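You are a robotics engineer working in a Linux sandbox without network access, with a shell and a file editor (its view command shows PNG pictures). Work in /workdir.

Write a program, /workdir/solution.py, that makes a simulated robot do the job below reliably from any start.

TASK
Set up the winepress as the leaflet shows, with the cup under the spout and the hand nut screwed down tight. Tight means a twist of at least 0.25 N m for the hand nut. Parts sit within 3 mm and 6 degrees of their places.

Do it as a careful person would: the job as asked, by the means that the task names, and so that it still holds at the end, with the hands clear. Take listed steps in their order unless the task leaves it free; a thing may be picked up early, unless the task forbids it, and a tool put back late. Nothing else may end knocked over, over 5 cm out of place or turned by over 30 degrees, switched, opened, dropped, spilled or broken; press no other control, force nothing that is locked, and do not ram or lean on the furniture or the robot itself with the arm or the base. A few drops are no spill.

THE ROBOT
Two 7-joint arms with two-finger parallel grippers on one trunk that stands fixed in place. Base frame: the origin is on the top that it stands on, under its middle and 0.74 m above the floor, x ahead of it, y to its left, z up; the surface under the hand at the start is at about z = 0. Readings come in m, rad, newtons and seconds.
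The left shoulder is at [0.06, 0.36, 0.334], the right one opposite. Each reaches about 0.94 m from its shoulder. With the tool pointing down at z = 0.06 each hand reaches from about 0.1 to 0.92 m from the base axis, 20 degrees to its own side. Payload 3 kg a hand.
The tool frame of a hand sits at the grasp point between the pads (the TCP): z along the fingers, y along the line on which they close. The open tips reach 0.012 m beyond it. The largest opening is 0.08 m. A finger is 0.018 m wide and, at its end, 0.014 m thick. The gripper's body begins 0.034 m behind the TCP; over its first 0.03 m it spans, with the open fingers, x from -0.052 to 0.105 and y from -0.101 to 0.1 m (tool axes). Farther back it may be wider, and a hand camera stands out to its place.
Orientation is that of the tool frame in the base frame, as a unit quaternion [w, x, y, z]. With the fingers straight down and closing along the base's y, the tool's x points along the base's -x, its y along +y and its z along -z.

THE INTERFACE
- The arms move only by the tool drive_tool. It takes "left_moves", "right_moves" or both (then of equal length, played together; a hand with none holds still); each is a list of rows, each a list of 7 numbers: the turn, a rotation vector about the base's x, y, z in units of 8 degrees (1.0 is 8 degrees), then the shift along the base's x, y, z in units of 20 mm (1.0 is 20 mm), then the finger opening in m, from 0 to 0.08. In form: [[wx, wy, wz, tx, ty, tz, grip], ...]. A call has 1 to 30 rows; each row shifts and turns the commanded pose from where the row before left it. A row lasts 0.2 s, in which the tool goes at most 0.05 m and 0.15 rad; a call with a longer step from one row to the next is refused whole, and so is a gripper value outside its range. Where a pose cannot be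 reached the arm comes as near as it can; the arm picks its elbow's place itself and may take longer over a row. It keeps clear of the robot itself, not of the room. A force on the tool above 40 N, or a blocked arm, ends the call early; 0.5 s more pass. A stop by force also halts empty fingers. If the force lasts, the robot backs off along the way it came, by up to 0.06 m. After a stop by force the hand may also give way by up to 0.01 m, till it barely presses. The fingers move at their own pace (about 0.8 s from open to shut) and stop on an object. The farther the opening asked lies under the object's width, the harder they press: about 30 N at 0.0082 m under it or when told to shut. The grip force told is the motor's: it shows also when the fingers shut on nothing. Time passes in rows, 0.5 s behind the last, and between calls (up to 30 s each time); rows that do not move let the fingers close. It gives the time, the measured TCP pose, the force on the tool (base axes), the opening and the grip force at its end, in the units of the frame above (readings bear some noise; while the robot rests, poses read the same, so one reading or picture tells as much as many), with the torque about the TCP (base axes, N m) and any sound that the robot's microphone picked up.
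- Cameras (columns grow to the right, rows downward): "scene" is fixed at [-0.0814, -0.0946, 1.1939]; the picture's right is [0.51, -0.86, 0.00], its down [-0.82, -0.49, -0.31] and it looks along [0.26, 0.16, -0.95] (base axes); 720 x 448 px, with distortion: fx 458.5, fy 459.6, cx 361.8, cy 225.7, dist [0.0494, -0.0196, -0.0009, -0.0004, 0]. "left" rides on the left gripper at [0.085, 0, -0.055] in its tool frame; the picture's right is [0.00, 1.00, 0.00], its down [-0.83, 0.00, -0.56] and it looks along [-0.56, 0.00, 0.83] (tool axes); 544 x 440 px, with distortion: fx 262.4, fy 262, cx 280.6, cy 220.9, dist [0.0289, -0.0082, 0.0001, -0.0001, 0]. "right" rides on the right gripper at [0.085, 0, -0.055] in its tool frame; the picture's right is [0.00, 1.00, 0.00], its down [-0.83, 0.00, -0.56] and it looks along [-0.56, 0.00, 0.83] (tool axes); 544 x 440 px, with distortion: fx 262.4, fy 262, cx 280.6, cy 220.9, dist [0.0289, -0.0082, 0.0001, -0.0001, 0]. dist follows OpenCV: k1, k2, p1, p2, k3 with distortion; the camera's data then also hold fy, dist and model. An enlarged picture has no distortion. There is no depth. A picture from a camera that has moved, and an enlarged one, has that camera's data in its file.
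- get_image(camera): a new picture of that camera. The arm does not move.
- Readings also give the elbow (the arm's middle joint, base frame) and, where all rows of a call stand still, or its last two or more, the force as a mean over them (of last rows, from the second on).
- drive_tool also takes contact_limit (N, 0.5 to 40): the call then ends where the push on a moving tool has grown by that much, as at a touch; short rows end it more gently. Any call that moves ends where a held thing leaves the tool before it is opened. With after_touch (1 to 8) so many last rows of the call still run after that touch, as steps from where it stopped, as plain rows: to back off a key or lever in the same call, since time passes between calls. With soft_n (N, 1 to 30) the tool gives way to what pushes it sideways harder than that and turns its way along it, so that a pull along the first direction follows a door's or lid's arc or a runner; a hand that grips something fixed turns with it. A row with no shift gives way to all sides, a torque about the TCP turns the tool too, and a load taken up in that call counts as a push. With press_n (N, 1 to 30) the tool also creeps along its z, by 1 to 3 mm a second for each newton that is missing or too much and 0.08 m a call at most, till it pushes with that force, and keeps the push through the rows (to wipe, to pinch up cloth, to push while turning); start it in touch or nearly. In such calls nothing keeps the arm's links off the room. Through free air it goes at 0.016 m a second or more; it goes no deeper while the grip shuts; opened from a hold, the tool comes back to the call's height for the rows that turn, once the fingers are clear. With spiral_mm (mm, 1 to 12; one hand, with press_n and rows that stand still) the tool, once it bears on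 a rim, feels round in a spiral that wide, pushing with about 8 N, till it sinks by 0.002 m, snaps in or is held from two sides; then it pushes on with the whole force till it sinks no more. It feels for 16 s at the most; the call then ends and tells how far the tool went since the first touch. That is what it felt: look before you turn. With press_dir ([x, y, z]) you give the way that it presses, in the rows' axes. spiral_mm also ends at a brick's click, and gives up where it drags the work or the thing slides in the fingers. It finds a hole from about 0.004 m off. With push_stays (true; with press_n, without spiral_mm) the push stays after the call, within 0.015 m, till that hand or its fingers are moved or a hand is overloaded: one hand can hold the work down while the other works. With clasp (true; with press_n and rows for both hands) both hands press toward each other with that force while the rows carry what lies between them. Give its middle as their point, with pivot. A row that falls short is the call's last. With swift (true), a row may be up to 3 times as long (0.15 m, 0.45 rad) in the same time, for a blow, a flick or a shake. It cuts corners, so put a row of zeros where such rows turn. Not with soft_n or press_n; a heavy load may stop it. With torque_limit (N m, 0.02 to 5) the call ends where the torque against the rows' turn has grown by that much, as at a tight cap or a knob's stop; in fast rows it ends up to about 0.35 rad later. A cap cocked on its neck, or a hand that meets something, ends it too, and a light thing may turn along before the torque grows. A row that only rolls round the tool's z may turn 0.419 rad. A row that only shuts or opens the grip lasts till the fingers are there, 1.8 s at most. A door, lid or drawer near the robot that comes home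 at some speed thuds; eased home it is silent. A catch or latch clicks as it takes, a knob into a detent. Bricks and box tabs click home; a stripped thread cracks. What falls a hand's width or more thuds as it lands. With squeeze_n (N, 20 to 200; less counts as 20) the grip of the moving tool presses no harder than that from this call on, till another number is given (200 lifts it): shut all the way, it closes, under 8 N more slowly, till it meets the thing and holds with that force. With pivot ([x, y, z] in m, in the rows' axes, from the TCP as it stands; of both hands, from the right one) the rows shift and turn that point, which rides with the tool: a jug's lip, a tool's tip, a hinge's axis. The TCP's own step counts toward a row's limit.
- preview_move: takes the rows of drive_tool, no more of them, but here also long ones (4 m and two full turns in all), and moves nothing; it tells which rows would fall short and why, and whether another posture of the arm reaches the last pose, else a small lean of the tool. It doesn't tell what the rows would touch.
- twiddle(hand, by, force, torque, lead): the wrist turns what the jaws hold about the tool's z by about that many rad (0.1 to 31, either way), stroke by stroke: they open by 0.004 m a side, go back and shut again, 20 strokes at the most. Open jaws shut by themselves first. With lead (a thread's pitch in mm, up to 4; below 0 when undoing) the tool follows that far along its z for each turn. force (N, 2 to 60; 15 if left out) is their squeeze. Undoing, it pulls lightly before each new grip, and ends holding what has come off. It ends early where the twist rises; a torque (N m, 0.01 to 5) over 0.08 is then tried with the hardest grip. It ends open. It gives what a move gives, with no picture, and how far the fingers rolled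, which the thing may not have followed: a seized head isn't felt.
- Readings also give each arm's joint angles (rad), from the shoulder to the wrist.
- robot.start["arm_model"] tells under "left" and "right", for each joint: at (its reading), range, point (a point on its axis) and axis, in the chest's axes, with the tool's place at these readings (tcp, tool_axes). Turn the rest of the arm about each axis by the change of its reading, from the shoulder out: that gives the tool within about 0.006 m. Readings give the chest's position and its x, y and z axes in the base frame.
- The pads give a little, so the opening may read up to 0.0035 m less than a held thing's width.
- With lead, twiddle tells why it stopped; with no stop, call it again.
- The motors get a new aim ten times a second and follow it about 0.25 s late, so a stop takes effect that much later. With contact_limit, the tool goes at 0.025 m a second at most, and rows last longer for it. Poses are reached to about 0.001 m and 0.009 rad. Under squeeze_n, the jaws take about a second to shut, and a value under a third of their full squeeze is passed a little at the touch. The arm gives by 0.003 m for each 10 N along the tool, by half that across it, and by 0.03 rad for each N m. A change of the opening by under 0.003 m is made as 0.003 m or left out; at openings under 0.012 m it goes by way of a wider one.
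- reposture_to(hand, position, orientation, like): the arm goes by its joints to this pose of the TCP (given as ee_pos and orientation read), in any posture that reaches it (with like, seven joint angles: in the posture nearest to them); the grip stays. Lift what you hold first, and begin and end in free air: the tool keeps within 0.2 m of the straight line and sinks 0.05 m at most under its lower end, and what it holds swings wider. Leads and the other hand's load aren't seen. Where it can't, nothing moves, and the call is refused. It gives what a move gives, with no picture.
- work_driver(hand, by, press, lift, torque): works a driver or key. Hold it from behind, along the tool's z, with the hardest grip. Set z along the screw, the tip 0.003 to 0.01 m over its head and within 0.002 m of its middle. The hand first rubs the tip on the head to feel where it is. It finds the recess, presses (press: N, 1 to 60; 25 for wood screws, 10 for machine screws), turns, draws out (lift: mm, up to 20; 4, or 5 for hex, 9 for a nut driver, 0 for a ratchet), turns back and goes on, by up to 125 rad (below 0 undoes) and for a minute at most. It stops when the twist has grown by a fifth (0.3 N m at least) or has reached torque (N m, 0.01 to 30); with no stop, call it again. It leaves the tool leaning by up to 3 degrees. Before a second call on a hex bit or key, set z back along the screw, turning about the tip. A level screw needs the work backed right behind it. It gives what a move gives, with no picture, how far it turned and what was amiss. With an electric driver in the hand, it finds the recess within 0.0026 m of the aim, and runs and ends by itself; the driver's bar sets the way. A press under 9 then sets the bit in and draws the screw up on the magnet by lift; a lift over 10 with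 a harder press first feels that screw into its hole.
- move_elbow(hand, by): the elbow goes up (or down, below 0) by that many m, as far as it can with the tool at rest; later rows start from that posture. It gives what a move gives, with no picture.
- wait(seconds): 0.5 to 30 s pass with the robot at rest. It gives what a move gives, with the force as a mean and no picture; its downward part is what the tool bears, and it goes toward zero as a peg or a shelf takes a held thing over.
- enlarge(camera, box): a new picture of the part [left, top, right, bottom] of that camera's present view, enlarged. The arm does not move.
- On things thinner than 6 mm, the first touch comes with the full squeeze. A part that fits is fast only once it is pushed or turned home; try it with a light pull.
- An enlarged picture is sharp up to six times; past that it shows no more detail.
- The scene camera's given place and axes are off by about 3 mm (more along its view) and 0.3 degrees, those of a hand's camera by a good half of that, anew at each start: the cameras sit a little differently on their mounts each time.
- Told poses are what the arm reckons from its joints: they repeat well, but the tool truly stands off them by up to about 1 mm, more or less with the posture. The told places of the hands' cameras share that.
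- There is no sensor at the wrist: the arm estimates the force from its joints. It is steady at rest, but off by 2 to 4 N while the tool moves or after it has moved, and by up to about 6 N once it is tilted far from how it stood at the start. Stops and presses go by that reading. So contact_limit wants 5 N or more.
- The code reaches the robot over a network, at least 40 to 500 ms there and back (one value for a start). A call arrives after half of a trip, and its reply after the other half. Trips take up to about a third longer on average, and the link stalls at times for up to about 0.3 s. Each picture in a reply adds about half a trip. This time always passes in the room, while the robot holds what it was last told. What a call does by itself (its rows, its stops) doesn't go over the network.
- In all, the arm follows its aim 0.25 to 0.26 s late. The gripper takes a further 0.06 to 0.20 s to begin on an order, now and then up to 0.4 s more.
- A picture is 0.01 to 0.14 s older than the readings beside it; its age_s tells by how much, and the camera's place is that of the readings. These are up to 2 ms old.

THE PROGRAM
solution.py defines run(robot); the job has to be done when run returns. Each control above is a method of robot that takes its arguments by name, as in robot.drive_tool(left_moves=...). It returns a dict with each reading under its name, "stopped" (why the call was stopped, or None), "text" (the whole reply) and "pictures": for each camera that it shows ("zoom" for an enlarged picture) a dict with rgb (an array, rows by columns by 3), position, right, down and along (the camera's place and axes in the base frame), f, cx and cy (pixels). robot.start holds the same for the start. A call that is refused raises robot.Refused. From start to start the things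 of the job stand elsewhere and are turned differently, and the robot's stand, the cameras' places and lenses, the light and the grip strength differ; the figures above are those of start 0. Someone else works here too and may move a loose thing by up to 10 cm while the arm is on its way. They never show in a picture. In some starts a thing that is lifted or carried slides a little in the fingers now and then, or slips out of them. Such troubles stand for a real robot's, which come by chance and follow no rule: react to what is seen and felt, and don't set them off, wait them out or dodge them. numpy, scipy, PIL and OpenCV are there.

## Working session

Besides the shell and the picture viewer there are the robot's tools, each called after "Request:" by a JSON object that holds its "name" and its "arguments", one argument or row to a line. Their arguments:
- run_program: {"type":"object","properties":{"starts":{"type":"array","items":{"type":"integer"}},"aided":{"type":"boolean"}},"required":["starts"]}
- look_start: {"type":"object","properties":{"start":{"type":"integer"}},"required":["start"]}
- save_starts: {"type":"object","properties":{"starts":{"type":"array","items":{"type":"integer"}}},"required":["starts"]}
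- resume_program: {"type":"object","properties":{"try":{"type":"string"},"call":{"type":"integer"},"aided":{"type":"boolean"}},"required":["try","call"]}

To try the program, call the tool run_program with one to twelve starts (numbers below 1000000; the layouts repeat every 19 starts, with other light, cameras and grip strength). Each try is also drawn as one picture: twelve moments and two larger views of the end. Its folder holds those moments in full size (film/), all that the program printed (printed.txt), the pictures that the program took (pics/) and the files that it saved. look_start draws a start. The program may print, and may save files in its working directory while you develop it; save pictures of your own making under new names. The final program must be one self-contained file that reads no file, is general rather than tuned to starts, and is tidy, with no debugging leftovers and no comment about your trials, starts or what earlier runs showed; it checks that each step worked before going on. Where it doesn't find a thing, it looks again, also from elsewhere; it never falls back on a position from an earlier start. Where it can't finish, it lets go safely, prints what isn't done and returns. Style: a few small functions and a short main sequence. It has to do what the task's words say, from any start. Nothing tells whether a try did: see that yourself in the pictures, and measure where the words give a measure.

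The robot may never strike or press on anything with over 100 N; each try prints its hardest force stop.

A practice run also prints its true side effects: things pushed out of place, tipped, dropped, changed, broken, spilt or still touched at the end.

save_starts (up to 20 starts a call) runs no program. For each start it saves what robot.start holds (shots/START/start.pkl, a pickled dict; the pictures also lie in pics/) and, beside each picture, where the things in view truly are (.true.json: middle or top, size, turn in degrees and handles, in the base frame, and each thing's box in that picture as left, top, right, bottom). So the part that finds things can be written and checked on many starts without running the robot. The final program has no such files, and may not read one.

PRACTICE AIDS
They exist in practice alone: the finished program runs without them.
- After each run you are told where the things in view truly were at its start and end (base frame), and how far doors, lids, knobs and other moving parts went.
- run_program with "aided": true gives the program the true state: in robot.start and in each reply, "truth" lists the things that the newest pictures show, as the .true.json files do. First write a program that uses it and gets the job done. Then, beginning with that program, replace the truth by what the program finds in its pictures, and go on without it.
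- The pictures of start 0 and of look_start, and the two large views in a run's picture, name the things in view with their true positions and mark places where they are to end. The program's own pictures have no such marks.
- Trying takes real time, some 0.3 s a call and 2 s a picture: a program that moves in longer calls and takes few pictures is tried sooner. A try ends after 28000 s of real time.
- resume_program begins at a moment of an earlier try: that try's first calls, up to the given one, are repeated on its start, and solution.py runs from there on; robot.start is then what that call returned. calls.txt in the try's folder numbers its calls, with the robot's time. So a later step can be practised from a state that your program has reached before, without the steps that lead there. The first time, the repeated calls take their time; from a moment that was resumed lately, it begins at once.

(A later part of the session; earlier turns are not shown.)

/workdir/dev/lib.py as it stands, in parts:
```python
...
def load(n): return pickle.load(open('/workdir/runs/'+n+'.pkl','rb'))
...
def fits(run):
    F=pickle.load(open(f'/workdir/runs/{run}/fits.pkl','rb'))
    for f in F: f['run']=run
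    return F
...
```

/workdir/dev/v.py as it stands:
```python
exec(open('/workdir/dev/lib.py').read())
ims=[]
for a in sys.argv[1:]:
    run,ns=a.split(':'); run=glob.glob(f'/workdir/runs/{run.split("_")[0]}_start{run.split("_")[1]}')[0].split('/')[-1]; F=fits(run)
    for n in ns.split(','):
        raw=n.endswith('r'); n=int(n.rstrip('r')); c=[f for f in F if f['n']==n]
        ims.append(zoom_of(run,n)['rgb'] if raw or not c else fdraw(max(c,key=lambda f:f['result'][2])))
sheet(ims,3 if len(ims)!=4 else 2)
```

Request:
{"name": "run_program", "arguments": {
  "starts": [56,57,58,59,60,61,62,63,64,65,66,67],
  "aided": true
}}

```text
start 56: the program ran to its end; ended at 784 s after 369 calls; force stops 0; side effects: none; picture: runs/021_start56/film.png
truly, at the start (base frame, m): notched block middle [0.212, -0.255, 0.013], turned -157.0 degrees; notched block middle [0.283, -0.498, 0.013], turned 98.0 degrees; half board middle [0.337, 0.208, 0.015], turned -56.0 degrees; notched block middle [0.432, -0.427, 0.013], turned -169.0 degrees; notched block middle [0.59, -0.301, 0.013], turned 30.0 degrees; pressure plate middle [0.632, -0.027, 0.011], turned 55.0 degrees; thick washer middle [0.465, 0.273, 0.012], turned -125.0 degrees; enamel cup middle [0.433, -0.339, 0.02], turned 175.0 degrees; hand nut middle [0.314, 0.346, 0.012], turned 77.0 degrees
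truly, at the end (base frame, m): half board middle [0.431, -0.049, 0.155], turned -90.0 degrees; notched block middle [0.365, -0.05, 0.185], turned 90.0 degrees; notched block middle [0.425, -0.05, 0.185], turned -90.0 degrees; half board middle [0.361, -0.049, 0.155], turned 90.0 degrees; notched block middle [0.395, -0.08, 0.167], turned 0.0 degrees; notched block middle [0.396, -0.02, 0.167], turned 0.0 degrees; pressure plate middle [0.395, -0.05, 0.208], turned 55.0 degrees; thick washer middle [0.395, -0.05, 0.222], turned 125.0 degrees; enamel cup middle [0.395, -0.196, 0.032], turned 56.0 degrees; hand nut middle [0.395, -0.05, 0.238], turned 122.0 degrees
half boards: the half board is no longer where it was

start 57: the program ran to its end; ended at 729 s after 341 calls; force stops 0; side effects: none; picture: runs/021_start57/film.png
truly, at the start (base frame, m): half board middle [0.229, 0.327, 0.015], turned 161.0 degrees; notched block middle [0.237, -0.387, 0.013], turned 15.0 degrees; notched block middle [0.174, -0.176, 0.013], turned -133.0 degrees; half board middle [0.395, 0.409, 0.015], turned -84.0 degrees; notched block middle [0.186, -0.008, 0.013], turned -121.0 degrees; notched block middle [0.313, -0.257, 0.013], turned -47.0 degrees; pressure plate middle [0.501, 0.234, 0.011], turned -69.0 degrees; thick washer middle [0.505, 0.411, 0.012], turned -87.0 degrees; enamel cup middle [0.642, 0.068, 0.02], turned 127.0 degrees; hand nut middle [0.183, 0.176, 0.012], turned -128.0 degrees; leaflet middle [0.694, 0.404, 0.133], turned -86.0 degrees; peg rest middle [0.505, 0.411, 0.007], turned -87.0 degrees
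truly, at the end (base frame, m): half board middle [0.431, 0.05, 0.155], turned -91.0 degrees; notched block middle [0.365, 0.049, 0.185], turned -90.0 degrees; notched block middle [0.395, 0.02, 0.167], turned 0.0 degrees; half board middle [0.36, 0.051, 0.155], turned 90.0 degrees; notched block middle [0.425, 0.05, 0.185], turned -90.0 degrees; notched block middle [0.394, 0.08, 0.167], turned 180.0 degrees; pressure plate middle [0.395, 0.049, 0.208], turned 57.0 degrees; thick washer middle [0.395, 0.05, 0.222], turned -61.0 degrees; enamel cup middle [0.396, -0.097, 0.032], turned 142.0 degrees; hand nut middle [0.395, 0.05, 0.238], turned -180.0 degrees
lower blocks: reposture_to was refused: it found no way there; nothing moved

start 58: the program ran to its end; ended at 817 s after 414 calls; force stops 0; side effects: none; picture: runs/021_start58/film.png
truly, at the start (base frame, m): half board middle [0.182, 0.037, 0.015], turned -97.0 degrees; notched block middle [0.312, -0.408, 0.013], turned -162.0 degrees; notched block middle [0.214, -0.184, 0.013], turned -61.0 degrees; half board middle [0.33, 0.336, 0.015], turned 113.0 degrees; notched block middle [0.616, -0.059, 0.013], turned 24.0 degrees; notched block middle [0.629, -0.194, 0.013], turned -62.0 degrees; pressure plate middle [0.632, 0.037, 0.011], turned 178.0 degrees; thick washer middle [0.487, 0.253, 0.012], turned -73.0 degrees; enamel cup middle [0.524, -0.304, 0.02], turned 173.0 degrees
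truly, at the end (base frame, m): half board middle [0.43, 0.05, 0.155], turned -90.0 degrees; notched block middle [0.426, 0.05, 0.185], turned -90.0 degrees; notched block middle [0.396, 0.08, 0.167], turned 0.0 degrees; half board middle [0.36, 0.05, 0.155], turned 90.0 degrees; notched block middle [0.365, 0.05, 0.185], turned -90.0 degrees; notched block middle [0.395, 0.02, 0.167], turned 0.0 degrees; pressure plate middle [0.396, 0.05, 0.208], turned -157.0 degrees; thick washer middle [0.395, 0.05, 0.222], turned -77.0 degrees; enamel cup middle [0.395, -0.096, 0.032], turned -89.0 degrees; hand nut middle [0.395, 0.05, 0.238], turned -176.0 degrees
half boards: the half board is no longer where it was
upper blocks: the block slipped in the right hand and fell
pressure plate: the pressure plate slipped in the left hand and fell

start 59: the program ran to its end; ended at 807 s after 374 calls; force stops 0; side effects: none; picture: runs/021_start59/film.png
truly, at the start (base frame, m): half board middle [0.151, 0.161, 0.015], turned 175.0 degrees; notched block middle [0.191, -0.348, 0.013], turned 151.0 degrees; notched block middle [0.4, -0.218, 0.013], turned 44.0 degrees; half board middle [0.355, 0.531, 0.015], turned 151.0 degrees; notched block middle [0.173, -0.167, 0.013], turned 111.0 degrees; notched block middle [0.487, -0.383, 0.013], turned 59.0 degrees; pressure plate middle [0.421, 0.252, 0.011], turned -156.0 degrees; thick washer middle [0.464, 0.417, 0.012], turned -97.0 degrees; enamel cup middle [0.627, -0.038, 0.02], turned -131.0 degrees; hand nut middle [0.377, 0.406, 0.012], turned -113.0 degrees; leaflet middle [0.668, 0.317, 0.133], turned -88.0 degrees; peg rest middle [0.464, 0.417, 0.007], turned -97.0 degrees
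truly, at the end (base frame, m): half board middle [0.43, 0.049, 0.155], turned -90.0 degrees; notched block middle [0.425, 0.05, 0.185], turned -90.0 degrees; notched block middle [0.365, 0.05, 0.185], turned 90.0 degrees; half board middle [0.36, 0.05, 0.155], turned 90.0 degrees; notched block middle [0.395, 0.08, 0.167], turned -180.0 degrees; notched block middle [0.395, 0.02, 0.167], turned 0.0 degrees; pressure plate middle [0.395, 0.05, 0.208], turned -123.0 degrees; thick washer middle [0.394, 0.05, 0.222], turned 92.0 degrees; enamel cup middle [0.395, -0.096, 0.032], turned -91.0 degrees; hand nut middle [0.395, 0.05, 0.238], turned -179.0 degrees
hand nut: the hand nut slipped in the left hand and fell

start 60: the program ran to its end; ended at 796 s after 403 calls; force stops 0; side effects: none; picture: runs/021_start60/film.png
truly, at the start (base frame, m): half board middle [0.362, 0.404, 0.015], turned -38.0 degrees; notched block middle [0.244, -0.389, 0.013], turned 38.0 degrees; notched block middle [0.301, -0.526, 0.013], turned -4.0 degrees; half board middle [0.611, -0.093, 0.015], turned -149.0 degrees; notched block middle [0.193, -0.097, 0.013], turned 151.0 degrees; notched block middle [0.375, -0.332, 0.013], turned -91.0 degrees; pressure plate middle [0.375, 0.184, 0.011], turned 64.0 degrees; thick washer middle [0.487, 0.187, 0.012], turned -70.0 degrees; enamel cup middle [0.232, -0.227, 0.02], turned -5.0 degrees; hand nut middle [0.244, 0.075, 0.012], turned -166.0 degrees; leaflet middle [0.67, 0.245, 0.133], turned -85.0 degrees; peg rest middle [0.487, 0.187, 0.007], turned -70.0 degrees
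truly, at the end (base frame, m): half board middle [0.431, -0.05, 0.155], turned -90.0 degrees; notched block middle [0.366, -0.05, 0.185], turned -90.0 degrees; notched block middle [0.395, -0.08, 0.167], turned 0.0 degrees; half board middle [0.359, -0.049, 0.155], turned 90.0 degrees; notched block middle [0.395, -0.019, 0.167], turned 0.0 degrees; notched block middle [0.426, -0.05, 0.185], turned -90.0 degrees; pressure plate middle [0.394, -0.05, 0.208], turned -3.0 degrees; thick washer middle [0.395, -0.049, 0.222], turned -55.0 degrees; enamel cup middle [0.395, -0.196, 0.032], turned -76.0 degrees; hand nut middle [0.395, -0.05, 0.238], turned 111.0 degrees
lower blocks: the block slipped in the right hand and fell
lower blocks: the block is no longer where it was

start 61: the program ran to its end; ended at 837 s after 408 calls; force stops 0; side effects: none; picture: runs/021_start61/film.png
truly, at the start (base frame, m): half board middle [0.159, 0.178, 0.015], turned -73.0 degrees; notched block middle [0.217, 0.067, 0.013], turned -13.0 degrees; notched block middle [0.291, -0.279, 0.013], turned -92.0 degrees; half board middle [0.334, 0.548, 0.015], turned 125.0 degrees; notched block middle [0.336, -0.152, 0.013], turned -118.0 degrees; notched block middle [0.465, -0.23, 0.013], turned 108.0 degrees; pressure plate middle [0.582, 0.156, 0.011], turned -11.0 degrees; thick washer middle [0.495, 0.453, 0.012], turned -78.0 degrees; enamel cup middle [0.637, -0.15, 0.02], turned 122.0 degrees; hand nut middle [0.21, 0.442, 0.012], turned -143.0 degrees
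truly, at the end (base frame, m): half board middle [0.431, 0.151, 0.155], turned -90.0 degrees; notched block middle [0.425, 0.15, 0.185], turned -90.0 degrees; notched block middle [0.365, 0.15, 0.185], turned 90.0 degrees; half board middle [0.361, 0.15, 0.155], turned 90.0 degrees; notched block middle [0.395, 0.18, 0.167], turned 0.0 degrees; notched block middle [0.396, 0.12, 0.167], turned 180.0 degrees; pressure plate middle [0.395, 0.149, 0.208], turned -8.0 degrees; thick washer middle [0.395, 0.149, 0.222], turned -59.0 degrees; enamel cup middle [0.395, 0.004, 0.032], turned -165.0 degrees; hand nut middle [0.395, 0.15, 0.238], turned -10.0 degrees
upper blocks: the fingers did not close on the block

start 62: the program ran to its end; ended at 868 s after 368 calls; force stops 0; side effects: none; picture: runs/021_start62/film.png
truly, at the start (base frame, m): half board middle [0.387, 0.395, 0.015], turned 150.0 degrees; notched block middle [0.129, 0.125, 0.013], turned -83.0 degrees; notched block middle [0.33, -0.341, 0.013], turned 66.0 degrees; half board middle [0.485, 0.222, 0.015], turned -165.0 degrees; notched block middle [0.074, -0.123, 0.013], turned -30.0 degrees; notched block middle [0.199, -0.23, 0.013], turned 54.0 degrees; pressure plate middle [0.418, -0.127, 0.011], turned 107.0 degrees; thick washer middle [0.584, 0.155, 0.012], turned -166.0 degrees; enamel cup middle [0.328, -0.219, 0.02], turned -168.0 degrees; hand nut middle [0.698, 0.278, 0.012], turned 22.0 degrees; leaflet middle [0.749, 0.083, 0.133], turned -137.0 degrees; peg rest middle [0.584, 0.155, 0.007], turned -166.0 degrees
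truly, at the end (base frame, m): half board middle [0.341, 0.014, 0.155], turned -135.0 degrees; notched block middle [0.336, 0.06, 0.167], turned -44.0 degrees; notched block middle [0.294, 0.017, 0.167], turned 135.0 degrees; half board middle [0.289, 0.064, 0.155], turned 45.0 degrees; notched block middle [0.336, 0.018, 0.185], turned -135.0 degrees; notched block middle [0.293, 0.06, 0.185], turned -135.0 degrees; pressure plate middle [0.314, 0.039, 0.208], turned -157.0 degrees; thick washer middle [0.314, 0.038, 0.222], turned 61.0 degrees; enamel cup middle [0.211, -0.066, 0.032], turned 58.0 degrees; hand nut middle [0.315, 0.039, 0.238], turned 126.0 degrees
half boards: the half board is no longer where it was

start 63: the program ran to its end; ended at 777 s after 363 calls; force stops 0; side effects: none; picture: runs/021_start63/film.png
truly, at the start (base frame, m): half board middle [0.195, 0.288, 0.015], turned -73.0 degrees; notched block middle [0.177, -0.029, 0.013], turned -114.0 degrees; notched block middle [0.2, -0.203, 0.013], turned 167.0 degrees; half board middle [0.361, 0.28, 0.015], turned -69.0 degrees; notched block middle [0.557, -0.009, 0.013], turned -97.0 degrees; notched block middle [0.532, -0.279, 0.013], turned -135.0 degrees; pressure plate middle [0.528, 0.245, 0.011], turned -90.0 degrees; thick washer middle [0.548, 0.335, 0.012], turned -90.0 degrees; enamel cup middle [0.619, -0.161, 0.02], turned -20.0 degrees; hand nut middle [0.374, 0.528, 0.012], turned 58.0 degrees; leaflet middle [0.707, 0.319, 0.133], turned -91.0 degrees
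truly, at the end (base frame, m): half board middle [0.431, 0.05, 0.155], turned -90.0 degrees; notched block middle [0.365, 0.05, 0.185], turned -90.0 degrees; notched block middle [0.396, 0.02, 0.167], turned 0.0 degrees; half board middle [0.361, 0.051, 0.155], turned 90.0 degrees; notched block middle [0.425, 0.05, 0.185], turned -90.0 degrees; notched block middle [0.395, 0.08, 0.167], turned 0.0 degrees; pressure plate middle [0.395, 0.05, 0.208], turned 85.0 degrees; thick washer middle [0.395, 0.05, 0.222], turned 130.0 degrees; enamel cup middle [0.396, -0.097, 0.032], turned -167.0 degrees; hand nut middle [0.395, 0.05, 0.238], turned 0.0 degrees

start 64: the program ran to its end; ended at 864 s after 448 calls; force stops 0; side effects: none; picture: runs/021_start64/film.png
truly, at the start (base frame, m): half board middle [0.302, 0.367, 0.015], turned 97.0 degrees; notched block middle [0.234, 0.004, 0.013], turned 94.0 degrees; notched block middle [0.229, -0.23, 0.013], turned -92.0 degrees; half board middle [0.397, 0.388, 0.015], turned -85.0 degrees; notched block middle [0.606, 0.018, 0.013], turned -151.0 degrees; notched block middle [0.372, -0.178, 0.013], turned 32.0 degrees; pressure plate middle [0.618, 0.191, 0.011], turned 103.0 degrees; thick washer middle [0.492, 0.406, 0.012], turned -64.0 degrees; enamel cup middle [0.541, -0.166, 0.02], turned 113.0 degrees; hand nut middle [0.387, 0.532, 0.012], turned -142.0 degrees; peg rest middle [0.492, 0.406, 0.007], turned -64.0 degrees
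truly, at the end (base frame, m): half board middle [0.429, 0.149, 0.155], turned -90.0 degrees; notched block middle [0.365, 0.15, 0.185], turned 90.0 degrees; notched block middle [0.396, 0.18, 0.167], turned -180.0 degrees; half board middle [0.36, 0.15, 0.155], turned 90.0 degrees; notched block middle [0.395, 0.12, 0.167], turned -180.0 degrees; notched block middle [0.426, 0.15, 0.185], turned 90.0 degrees; pressure plate middle [0.395, 0.149, 0.208], turned 123.0 degrees; thick washer middle [0.395, 0.15, 0.222], turned 17.0 degrees; enamel cup middle [0.394, 0.004, 0.032], turned 6.0 degrees; hand nut middle [0.395, 0.15, 0.238], turned 112.0 degrees
lower blocks: the block slipped in the right hand and fell

start 65: the program ran to its end; ended at 750 s after 464 calls; force stops 0; side effects: none; picture: runs/021_start65/film.png
truly, at the start (base frame, m): half board middle [0.226, 0.254, 0.015], turned 137.0 degrees; notched block middle [0.211, -0.115, 0.013], turned -174.0 degrees; notched block middle [0.385, -0.221, 0.013], turned -42.0 degrees; half board middle [0.316, 0.546, 0.015], turned 175.0 degrees; notched block middle [0.592, -0.032, 0.013], turned -83.0 degrees; notched block middle [0.108, -0.143, 0.013], turned 76.0 degrees; pressure plate middle [0.494, 0.264, 0.011], turned -93.0 degrees; thick washer middle [0.444, 0.373, 0.012], turned -93.0 degrees; enamel cup middle [0.643, -0.196, 0.02], turned 51.0 degrees; hand nut middle [0.332, 0.4, 0.012], turned -32.0 degrees
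truly, at the end (base frame, m): half board middle [0.43, 0.05, 0.155], turned -90.0 degrees; notched block middle [0.395, 0.079, 0.167], turned 0.0 degrees; notched block middle [0.396, 0.02, 0.167], turned 0.0 degrees; half board middle [0.361, 0.049, 0.155], turned 90.0 degrees; notched block middle [0.365, 0.05, 0.185], turned -90.0 degrees; notched block middle [0.425, 0.05, 0.185], turned -90.0 degrees; pressure plate middle [0.395, 0.05, 0.208], turned -117.0 degrees; thick washer middle [0.395, 0.05, 0.222], turned 164.0 degrees; enamel cup middle [0.409, -0.002, 0.032], turned 136.0 degrees; hand nut middle [0.395, 0.05, 0.25], turned 90.0 degrees
cup under the spout: the cup is no longer where it was
Not done: tightening (no cup was found)

start 66: the program ran to its end; ended at 941 s after 489 calls; force stops 0; side effects: none; picture: runs/021_start66/film.png
truly, at the start (base frame, m): half board middle [0.268, 0.339, 0.015], turned -22.0 degrees; notched block middle [0.554, -0.051, 0.013], turned 95.0 degrees; notched block middle [0.219, -0.229, 0.013], turned -81.0 degrees; half board middle [0.399, 0.261, 0.015], turned -97.0 degrees; notched block middle [0.363, -0.224, 0.013], turned 111.0 degrees; notched block middle [0.607, -0.26, 0.013], turned -18.0 degrees; pressure plate middle [0.643, 0.085, 0.011], turned -105.0 degrees; thick washer middle [0.494, 0.405, 0.012], turned -121.0 degrees; enamel cup middle [0.162, -0.102, 0.02], turned -67.0 degrees; hand nut middle [0.373, 0.446, 0.012], turned -31.0 degrees; leaflet middle [0.699, 0.388, 0.133], turned -89.0 degrees
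truly, at the end (base frame, m): half board middle [0.36, 0.05, 0.155], turned 90.0 degrees; notched block middle [0.365, 0.05, 0.185], turned -90.0 degrees; notched block middle [0.425, 0.05, 0.185], turned -90.0 degrees; half board middle [0.431, 0.051, 0.155], turned -90.0 degrees; notched block middle [0.395, 0.02, 0.167], turned -180.0 degrees; notched block middle [0.395, 0.08, 0.167], turned 180.0 degrees; pressure plate middle [0.395, 0.05, 0.208], turned -111.0 degrees; thick washer middle [0.395, 0.05, 0.222], turned -22.0 degrees; enamel cup middle [0.395, -0.097, 0.032], turned -125.0 degrees; hand nut middle [0.395, 0.05, 0.238], turned -118.0 degrees
upper blocks: the block does not show in the hand
upper blocks: the block is no longer where it was
upper blocks: the block slipped in the left hand and fell

start 67: the program ran to its end; ended at 913 s after 416 calls; force stops 0; side effects: none; picture: runs/021_start67/film.png
truly, at the start (base frame, m): half board middle [0.226, 0.026, 0.015], turned -87.0 degrees; notched block middle [0.252, -0.11, 0.013], turned -107.0 degrees; notched block middle [0.238, -0.289, 0.013], turned -91.0 degrees; half board middle [0.325, 0.297, 0.015], turned -59.0 degrees; notched block middle [0.542, -0.229, 0.013], turned 44.0 degrees; notched block middle [0.419, -0.344, 0.013], turned -3.0 degrees; pressure plate middle [0.334, 0.451, 0.011], turned -145.0 degrees; thick washer middle [0.436, 0.295, 0.012], turned -98.0 degrees; enamel cup middle [0.381, -0.257, 0.02], turned 104.0 degrees; peg rest middle [0.436, 0.295, 0.007], turned -98.0 degrees; leaflet middle [0.657, 0.411, 0.133], turned -92.0 degrees
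truly, at the end (base frame, m): half board middle [0.43, 0.051, 0.155], turned -90.0 degrees; notched block middle [0.365, 0.05, 0.185], turned -90.0 degrees; notched block middle [0.426, 0.05, 0.185], turned 90.0 degrees; half board middle [0.36, 0.05, 0.155], turned 90.0 degrees; notched block middle [0.396, 0.02, 0.167], turned 180.0 degrees; notched block middle [0.395, 0.08, 0.167], turned -180.0 degrees; pressure plate middle [0.395, 0.05, 0.208], turned 5.0 degrees; thick washer middle [0.395, 0.05, 0.222], turned 173.0 degrees; enamel cup middle [0.395, -0.096, 0.032], turned 6.0 degrees; hand nut middle [0.395, 0.05, 0.238], turned -119.0 degrees
half boards: the half board slipped in the right hand and fell
lower blocks: the block slipped in the right hand and fell
upper blocks: the fingers did not close on the block
```

```bash
cd /workdir && grep -n "> \|SLIP\|! \|STOP\|CUP" runs/021_start65/log.txt | grep -v "> scan\|CUP 0.[0-5]" | cut -d: -f2- | cut -c1-180 | head -70; python - <<'EOF'
import pickle
F=pickle.load(open('/workdir/runs/021_start65/fits.pkl','rb'))
last=None
for f in F:
    c=[x for x in f['truth'] if x['name']=='enamel cup']
    if c and c[0]['centre']!=last: last=c[0]['centre']; print(f['n'],f['who'],c[0])
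EOF
```

```text
  61   93.6   fit scan CUP 0.95 [ 642.5 -196.6   -0.1    0.    -0.   -18.7] moved [ 0.4 -0.3 -0.1] truth-est [0.5 0.6 0.7] yaw 51.0 tilt 0
  61   93.6   fit scan CUP 0.74 [ 644.6 -196.    38.8  180.     0.  -173.1] moved [ 0.3 -0.  -0. ] truth-est [-1.6  0.   0.6] yaw 51.0 tilt 0
  61   93.6  > do_step cup under the spout
  61   93.6   > fetch cup under the spout
  61   93.6    > pick left 1.90
  67  104.9     fit pick CUP 1.00 [ 642.  -195.1    0.    -0.     0.  -162.8] moved [-0.5 -0.3  0.1] truth-est [ 1.  -0.9  0.6] yaw 51.0 tilt 0
  72  115.5      fit look_at_load CUP 1.00 [ -18.5   23.7    0.6  -90.    -0.  -135. ] moved [0.  0.1 0.6] 
  72  115.5      fit look_at_load CUP 1.00 [ -18.5   23.7    0.5  -89.9   -0.  -135. ] moved [ 3.3 -2.3  2.5] 
  72  115.5      fit look_at_load CUP 1.00 [ -18.5   23.7    0.7  -90.1   -0.  -135.1] moved [ 0.9 -0.7 -1.3] 
  72  115.5   > place cup under the spout left 1.88
  75  119.8     fit look_at_load CUP 1.00 [ -18.4   23.6    0.5  -90.    -0.  -135.3] moved [ 0.  -0.2 -0.1] 
  75  119.8     fit look_at_load CUP 1.00 [ -18.4   23.7    0.4  -89.9   -0.  -135.3] moved [ 3.3 -1.7  1.8] 
  75  119.8     fit look_at_load CUP 1.00 [ -18.4   23.7    0.6  -90.1   -0.  -135.3] moved [ 3.3 -1.7 -2.1] 
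  77  123.9     fit look_at_load CUP 1.00 [ -18.1   23.6    0.6  -90.    -0.  -135.6] moved [ 0.3 -0.2  0.1] 
  77  123.9     fit look_at_load CUP 1.00 [ -18.1   23.6    0.5  -90.    -0.  -135.6] moved [ 3.5 -1.7  2. ] 
  77  123.9     fit look_at_load CUP 1.00 [ -18.1   23.6    0.7  -90.1   -0.  -135.6] moved [ 2.7 -1.7 -1.9] 
  79  126.1     fit look_at_load CUP 1.00 [ -17.8   23.6    0.5  -90.1   -0.  -135.8] moved [ 0.2  0.  -0.1] 
  79  126.1     fit look_at_load CUP 1.00 [ -17.9   23.6    0.5  -90.    -0.  -135.7] moved [-3.   1.6  1.9] 
  79  126.1     fit look_at_load CUP 1.00 [ -17.8   23.6    0.6  -90.1   -0.  -135.8] moved [ 4.2 -1.6 -2. ] 
  82  127.8     fit look_at_load CUP 1.00 [ -17.8   23.7    0.5  -90.1   -0.  -135.9] moved [ 0.  0. -0.] 
  82  127.8     fit look_at_load CUP 1.00 [ -17.8   23.6    0.5  -90.    -0.  -135.9] moved [-3.2  2.4  2. ] 
  82  127.8     fit look_at_load CUP 1.00 [ -17.8   23.7    0.6  -90.2   -0.  -135.9] moved [ 3.2 -1.6 -2. ] 
  84  129.5    . l drive_tool [ 0.1  0.1 -5.9] g0 [395.7 -98.5  42.  179.7 -44.  110.3] w57.0 F [-0.5 -1.1 -1.6] q [ 0.98  0.96  0.02  1.35 -0.17  1.59 -0.16] STOP stopped in row 3
  89  135.7    fit check_seat CUP 1.00 [394.2 -95.7  11.8   0.    0.1 -72. ] moved [ 0.2 -0.2  0.5] truth-est [ 1.8 -1.2  0.8] yaw 139.0 tilt 0
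  89  135.7  > do_step half boards
  89  135.7   > fetch half boards
  89  135.7    > pick left 1.95
  99  153.0   > place half boards left 1.21
 117  176.2   > fetch half boards
 117  176.2    > shift_part
 117  176.2     > pick right 1.98
 129  200.9     > set_down right
 138  220.0   > fetch half boards
 138  220.0    > pick left 1.97
 150  241.3   > place half boards left 1.25
 167  264.5  > do_step lower blocks
 167  264.5   > fetch lower blocks
 167  264.5    > pick left 2.00
 177  282.9   > place lower blocks left 1.37
 195  304.5    . l drive_tool [ -0.4   0.1 -26.1] g0 [352.4  80.5 183.1 179.9  -0.4   0.2] w19.6 F [-0.6 -1.7  0. ] q [ 0.77 -0.16 -0.01  2.7  -0.01  0.59 -2.37] STOP stopped in ro
 200  310.8   > fetch lower blocks
 200  310.8    > pick left 2.00
 211  330.0   > place lower blocks left 1.43
 228  349.1  > do_step upper blocks
 228  349.1   > fetch upper blocks
 228  349.1    > pick left 1.98
 237  364.9   > place upper blocks left 1.89
 248  378.6    . l drive_tool [  0.   -0.4 -17. ] g0 [363.5  17.4 196.7 179.8 -20.1  90.5] w19.6 F [ 0.8 -0.6  0.8] q [ 0.77  0.09  0.15  2.31 -0.26  1.05 -0.48] STOP stopped in ro
 253  384.7   > fetch upper blocks
 253  384.7    > pick left 1.89
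 262  401.7   > place upper blocks left 1.76
 273  416.3    . l drive_tool [  0.    0.1 -17.1] g0 [423.9  11.3 195.  180.    0.9  89.7] w19.6 F [ 1.5 -0.2  0. ] q [ 0.73  0.08  0.03  2.37  0.01  0.68 -0.83] STOP stopped in ro
 278  423.1  > do_step pressure plate
 278  423.1   > fetch pressure plate
 278  423.1    > pick left 1.90
 287  438.6     . l drive_tool [ 0.8  0.5 59.5] g0 [ 493.5  264.8   38.8 -180.     0.5 -125.9] w35.9 F [ 1.2 -1.8 -4.4] q [-0.23  0.4   0.35  2.52 -0.54  0.28  1.57] STOP stopped i
 289  441.2   > place pressure plate left 1.35
 304  459.3  > do_step washer
 304  459.3   > fetch washer
 304  459.3    > pick left 1.90
 314  475.4   > place washer left 1.99
 328  489.0    . l drive_tool [  0.   -0.2 -36.6] g0 [ 394.    50.6  232.4 -179.6   -0.1   70.3] w35.2 F [ 0.1 -1.5  0.6] q [ 0.72 -0.12  0.03  2.5   0.    0.77 -1.17] STOP stopped
 333  495.2  > do_step hand nut
 333  495.2   > fetch hand nut
 333  495.2    > pick right 1.91
 345  519.1   > place hand nut right 1.98
 357  536.9  > check_cup
 357  536.9   > is_filled cup under the spout
 362  542.3    fit check_seat CUP 0.91 [396.3 -96.4  10.8  -0.    0.3 -88. ] moved [ 0.3 -0.4 -0.5] truth-est [-0.3 -0.5  1.8] yaw 139.0 tilt 0
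 362  542.3   > do_step cup under the spout
15 sightings_of_press {'name': 'enamel cup', 'centre': [0.643, -0.196, 0.02], 'size': [0.058, 0.058, 0.04], 'yaw': 51.0, 'tilt': 0, 'foot_top_z': [0.0, 0.04]}
72 look_at_load {'name': 'enamel cup', 'centre': [0.643, -0.197, 0.08], 'size': [0.058, 0.058, 0.04], 'yaw': 51.0, 'tilt': 0, 'foot_top_z': [0.06, 0.1]}
75 look_at_load {'name': 'enamel cup', 'centre': [0.394, -0.127, 0.108], 'size': [0.058, 0.058, 0.04], 'yaw': 139.0, 'tilt': 0, 'foot_top_z': [0.087, 0.128]}
77 look_at_load {'name': 'enamel cup', 'centre': [0.396, -0.123, 0.036], 'size': [0.058, 0.058, 0.04], 'yaw': 139.0, 'tilt': 0, 'foot_top_z': [0.016, 0.056]}
79 look_at_load {'name': 'enamel cup', 'centre': [0.396, -0.098, 0.036], 'size': [0.058, 0.058, 0.04], 'yaw': 139.0, 'tilt': 1, 'foot_top_z': [0.015, 0.056]}
82 look_at_load {'name': 'enamel cup', 'centre': [0.395, -0.097, 0.035], 'size': [0.058, 0.058, 0.04], 'yaw': 139.0, 'tilt': 1, 'foot_top_z': [0.014, 0.055]}
88 look_at_press {'name': 'enamel cup', 'centre': [0.396, -0.097, 0.032], 'size': [0.058, 0.058, 0.04], 'yaw': 139.0, 'tilt': 0, 'foot_top_z': [0.012, 0.052]}
369 pick {'name': 'enamel cup', 'centre': [0.409, -0.002, 0.032], 'size': [0.058, 0.058, 0.04], 'yaw': 136.0, 'tilt': 0, 'foot_top_z': [0.012, 0.052]}
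```

View /workdir/runs/021_start65/film.png

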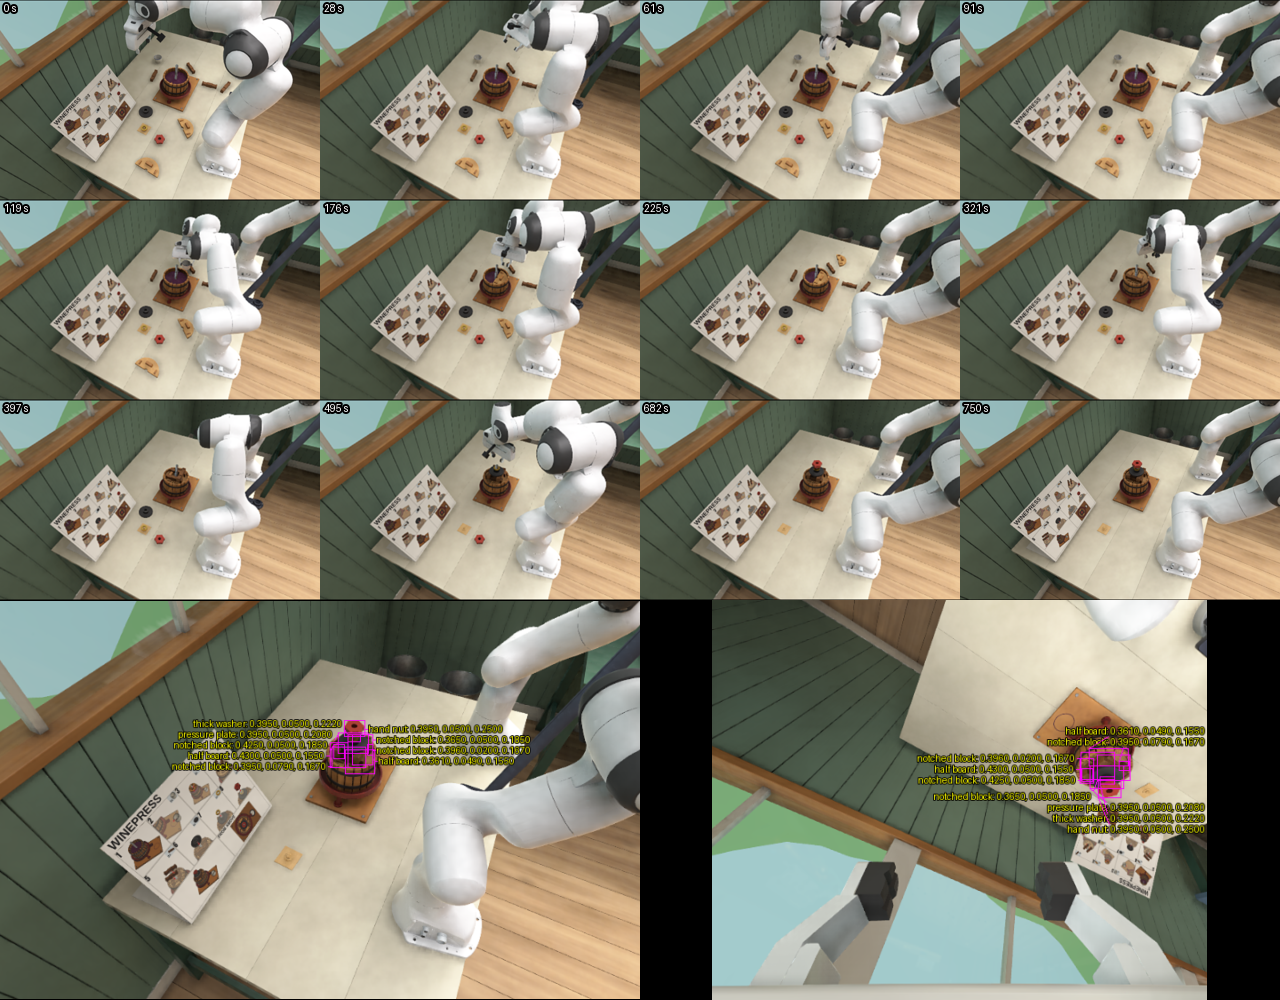

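```bash
cd /workdir && awk '$1>=357 && $1<=372' runs/021_start65/log.txt | cut -c1-230; python dev/v.py 021_65:362,369; for r in runs/01[78]_* runs/021_*; do grep -A6 "> check_cup" $r/log.txt | grep "check_seat" | cut -c1-150; done
```

```text
 357  536.9    fit check_seat NUT 0.97 [394.3  49.4 237.7  -0.1  -0.1  29.7] moved [-0.1  0.2 -0.2] truth-est [0.7 0.6 0.3] yaw 90.0 tilt 0
 357  536.9  > check_cup
 357  536.9   > is_filled cup under the spout
 358  539.8    . r reposture_to  [ 378.7 -110.2  318.9  179.9   -8.1 -140.3] w62.5 F [ 0.6 -0.1  0. ] q [ 0.65 -0.34  0.02  2.44  0.    1.18 -0.03] 
 359  541.1    . r reposture_to  [ 378.5 -109.7  162.7  179.9   -8.3 -140.3] w62.5 F [ 1.   0.4 -0.6] q [ 0.63 -0.05  0.03  2.61 -0.    0.73 -0.03] 
 361  542.3    fit look_at_press PRESS 0.83 [394.6  48.7  -0.8  -0.   -0.  -90.1] moved [ 0.5 -0.9 -0.8] 
 362  542.3    fit check_seat CUP 0.91 [396.3 -96.4  10.8  -0.    0.3 -88. ] moved [ 0.3 -0.4 -0.5] truth-est [-0.3 -0.5  1.8] yaw 139.0 tilt 0
 362  542.3   > do_step cup under the spout
 362  542.3    > fetch cup under the spout
 362  542.3     > pick left 1.97
 363  545.2      . r reposture_to  [ 486.7 -280.6  526.5 -177.8    3.5 -146. ] w62.5 F [ 0.5  1.  -1.2] q [ 0.17 -0.42  0.02  2.02 -0.    1.47 -0.41] 
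 364  547.1      . r reposture_to  [ 194.9 -401.9  796.4 -167.7   11.8 -149.8] w62.5 F [-0.8  1.6 -1.5] q [-0.32 -0.8   0.    1.45  0.01  2.2  -0.81] 
 365  549.5      . l reposture_to  [ 558.2  193.9  576.1 -176.4  -14.   132.8] w47.4 F [ 0.2 -1.2 -0.1] q [ 0.23  0.17  0.13  1.18 -0.08  2.04 -0.47] 
 366  551.9      . l reposture_to  [ 416.9 -146.1   89.9  179.7  -45.3  112.1] w47.4 F [ 1.4 -1.9  1. ] q [ 1.    1.12  0.01  0.92 -0.15  1.88 -0.16] 
 367  553.8      . l drive_tool [0. 0. 0.] g70 [ 416.1 -146.9   90.5  179.8  -45.2  112.2] w70.3 F [ 0.8 -0.6  0.6] q [ 1.    1.12  0.01  0.92 -0.15  1.88 -0.16] 
 369  554.9      fit pick CUP 0.46 [395.4 -98.5  10.8   0.1   0.3 -79.7] moved [ 0.9 -0.3 -0. ] truth-est [13.6 96.6  1.8] yaw 136.0 tilt 0
 369  554.9      fit pick CUP 1.00 [395.3 -98.6  -5.3   0.1   0.3 -81.8] moved [ -0.2  -0.  -16. ] truth-est [13.7 96.7 17.9] yaw 136.0 tilt 0
 369  554.9      ! pick the cup is no longer where it was
 369  554.9     ! fetch the cup is no longer where it was
 369  554.9    > recover
 370  558.4    . l reposture_to  [ 556.5  192.   577.3 -177.1  -14.   133.2] w70.3 F [ 2.2 -0.8 -0.7] q [ 0.41  0.16 -0.06  1.18 -0.06  2.04 -0.48] 
 371  561.5    . l reposture_to  [194.9 401.5 795.8 167.9  11.5 150.3] w70.3 F [ 2.  -1.6 -0.3] q [-0.31 -0.8   0.    1.45  0.01  2.2  -0.81] 
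 372  564.0    . r reposture_to  [ 426.   -71.3  406.9 -180.   -33.9 -139.9] w62.5 F [-0.2 -0.5 -1. ] q [ 0.54  0.11  0.15  1.71 -0.02  1.92 -0.02] 
 366  589.7    fit check_seat CUP 0.89 [396.1 -97.4  11.1   0.    0.2 -90.4] moved [-0.3 -0.3 -0.4] truth-est [-1.1  0.4  1.5] yaw 0.0 tilt 0
 367  574.4    fit check_seat CUP 0.87 [396.    4.5  11.3  -0.    0.1 -92. ] moved [ 0.8  0.4 -0.4] truth-est [-1.  -1.5  1.3] yaw -52.0 tilt 0
 363  569.2    fit check_seat CUP 0.90 [397.1 -96.7  11.7   0.1   0.5 -89.1] moved [-0.4 -0.1 -0.2] truth-est [-2.1 -0.2  0.9] yaw -111.0 tilt 0
 350  593.0    fit check_seat CUP 0.82 [395.8 -96.8  11.6   0.2   0.1 -91.6] moved [-0.1  0.1 -0.3] truth-est [-0.7 -1.2  1. ] yaw -126.0 tilt 0
 332  519.5    fit check_seat CUP 0.89 [397.8 -95.3  11.2   0.1   0.3 -89.7] moved [ 0.5 -0.1 -0.4] truth-est [-2.8 -1.6  1.4] yaw 137.0 tilt 0
 355  652.4    fit check_seat CUP 0.90 [394.5 -95.   11.6   0.2   0.2 -90. ] moved [ 0.1  0.2 -0.3] truth-est [ 0.6 -0.9  1. ] yaw 39.0 tilt 0
 327  598.5    fit check_seat CUP 0.88 [396.9 -96.4  10.6   0.2   0.3 -89.7] moved [ 0.3 -0.4 -0.6] truth-est [-1.8 -0.5  2. ] yaw -134.0 tilt 0
 363  660.0    fit check_seat CUP 0.89 [394.4   4.6  11.    0.1   0.2 -88.5] moved [-0.3  0.4 -0.6] truth-est [-0.4 -0.5  1.6] yaw -165.0 tilt 0
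 360  529.2    fit check_seat CUP 0.89 [ 211.   -67.2   11.6    0.2    0.3 -134.5] moved [ 0.1 -0.6  0.1] truth-est [0.1 2.2 1. ] yaw 46.0 tilt 0
 384  710.7    fit check_seat CUP 0.90 [396.7 -95.8  11.8   0.1   0.4 -88.7] moved [-0.3 -0.4 -0.4] truth-est [-1.6 -1.1  0.8] yaw -165.0 tilt 0
 361  577.2    fit check_seat CUP 0.89 [395.9   3.9  11.5   0.1   0.2 -89.7] moved [-0.1 -0.2 -0.3] truth-est [-0.8  0.2  1.1] yaw 5.0 tilt 0
 351  594.8    fit check_seat CUP 0.89 [ 395.  -198.2   11.4    0.1    0.5  -89.9] moved [-0.4 -0.5 -0.5] truth-est [0.1 1.4 1.2] yaw 35.0 tilt 0
 395  760.5    fit check_seat CUP 0.89 [395.  -95.1  11.8   0.3   0.3 -89.8] moved [ 0.1 -0.5 -0.4] truth-est [ 0.1 -1.7  0.8] yaw -87.0 tilt 0
 361  727.0    fit check_seat CUP 0.89 [396.  -96.1  11.2   0.    0.4 -89.8] moved [-0.  -0.2 -0.6] truth-est [-1.  -0.8  1.4] yaw -52.0 tilt 0
 354  605.5    fit check_seat CUP 0.90 [394.8 -96.4  11.6   0.2   0.3 -91.4] moved [-0.4  0.1 -0.3] truth-est [ 0.3 -0.6  1. ] yaw -37.0 tilt 0
 324  536.0    fit check_seat CUP 0.90 [396.7 -96.3  10.9   0.    0.3 -92.2] moved [ 0.2 -0.3 -0.5] truth-est [-0.7 -0.6  1.7] yaw 142.0 tilt 0
 398  618.0    fit check_seat CUP 0.89 [396.3 -94.4  12.1   0.3   0.3 -89.9] moved [ 0.1  0.1 -0.4] truth-est [-1.2 -1.5  0.5] yaw -89.0 tilt 0
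 358  620.2    fit check_seat CUP 0.90 [395.  -96.3  11.8   0.2   0.4 -90.8] moved [ 0.1 -0.5 -0.2] truth-est [0.1 0.4 0.8] yaw -91.0 tilt 0
 350  665.4    fit check_seat CUP 0.90 [ 212.2  -66.9   11.2    0.2    0.2 -134.2] moved [-0.2  0.2 -0.1] truth-est [-1.1  0.9  1.4] yaw 58.0 tilt 0
 347  579.7    fit check_seat CUP 0.90 [396.2 -95.9  11.9   0.1   0.3 -89.2] moved [-0.2 -0.1 -0. ] truth-est [-0.2 -1.   0.7] yaw -167.0 tilt 0
 400  636.1    fit check_seat CUP 0.89 [397.5   4.6  11.2   0.    0.4 -91.3] moved [ 0.2 -0.3 -0.6] truth-est [-1.5 -0.5  1.4] yaw 5.0 tilt 0
 362  542.3    fit check_seat CUP 0.91 [396.3 -96.4  10.8  -0.    0.3 -88. ] moved [ 0.3 -0.4 -0.5] truth-est [-0.3 -0.5  1.8] yaw 139.0 tilt 0
 400  715.2    fit check_seat CUP 0.89 [395.8 -95.3  11.2   0.2   0.4 -92.4] moved [ 0.2  0.  -0.3] truth-est [-0.7 -0.6  1.4] yaw 6.0 tilt 0
```

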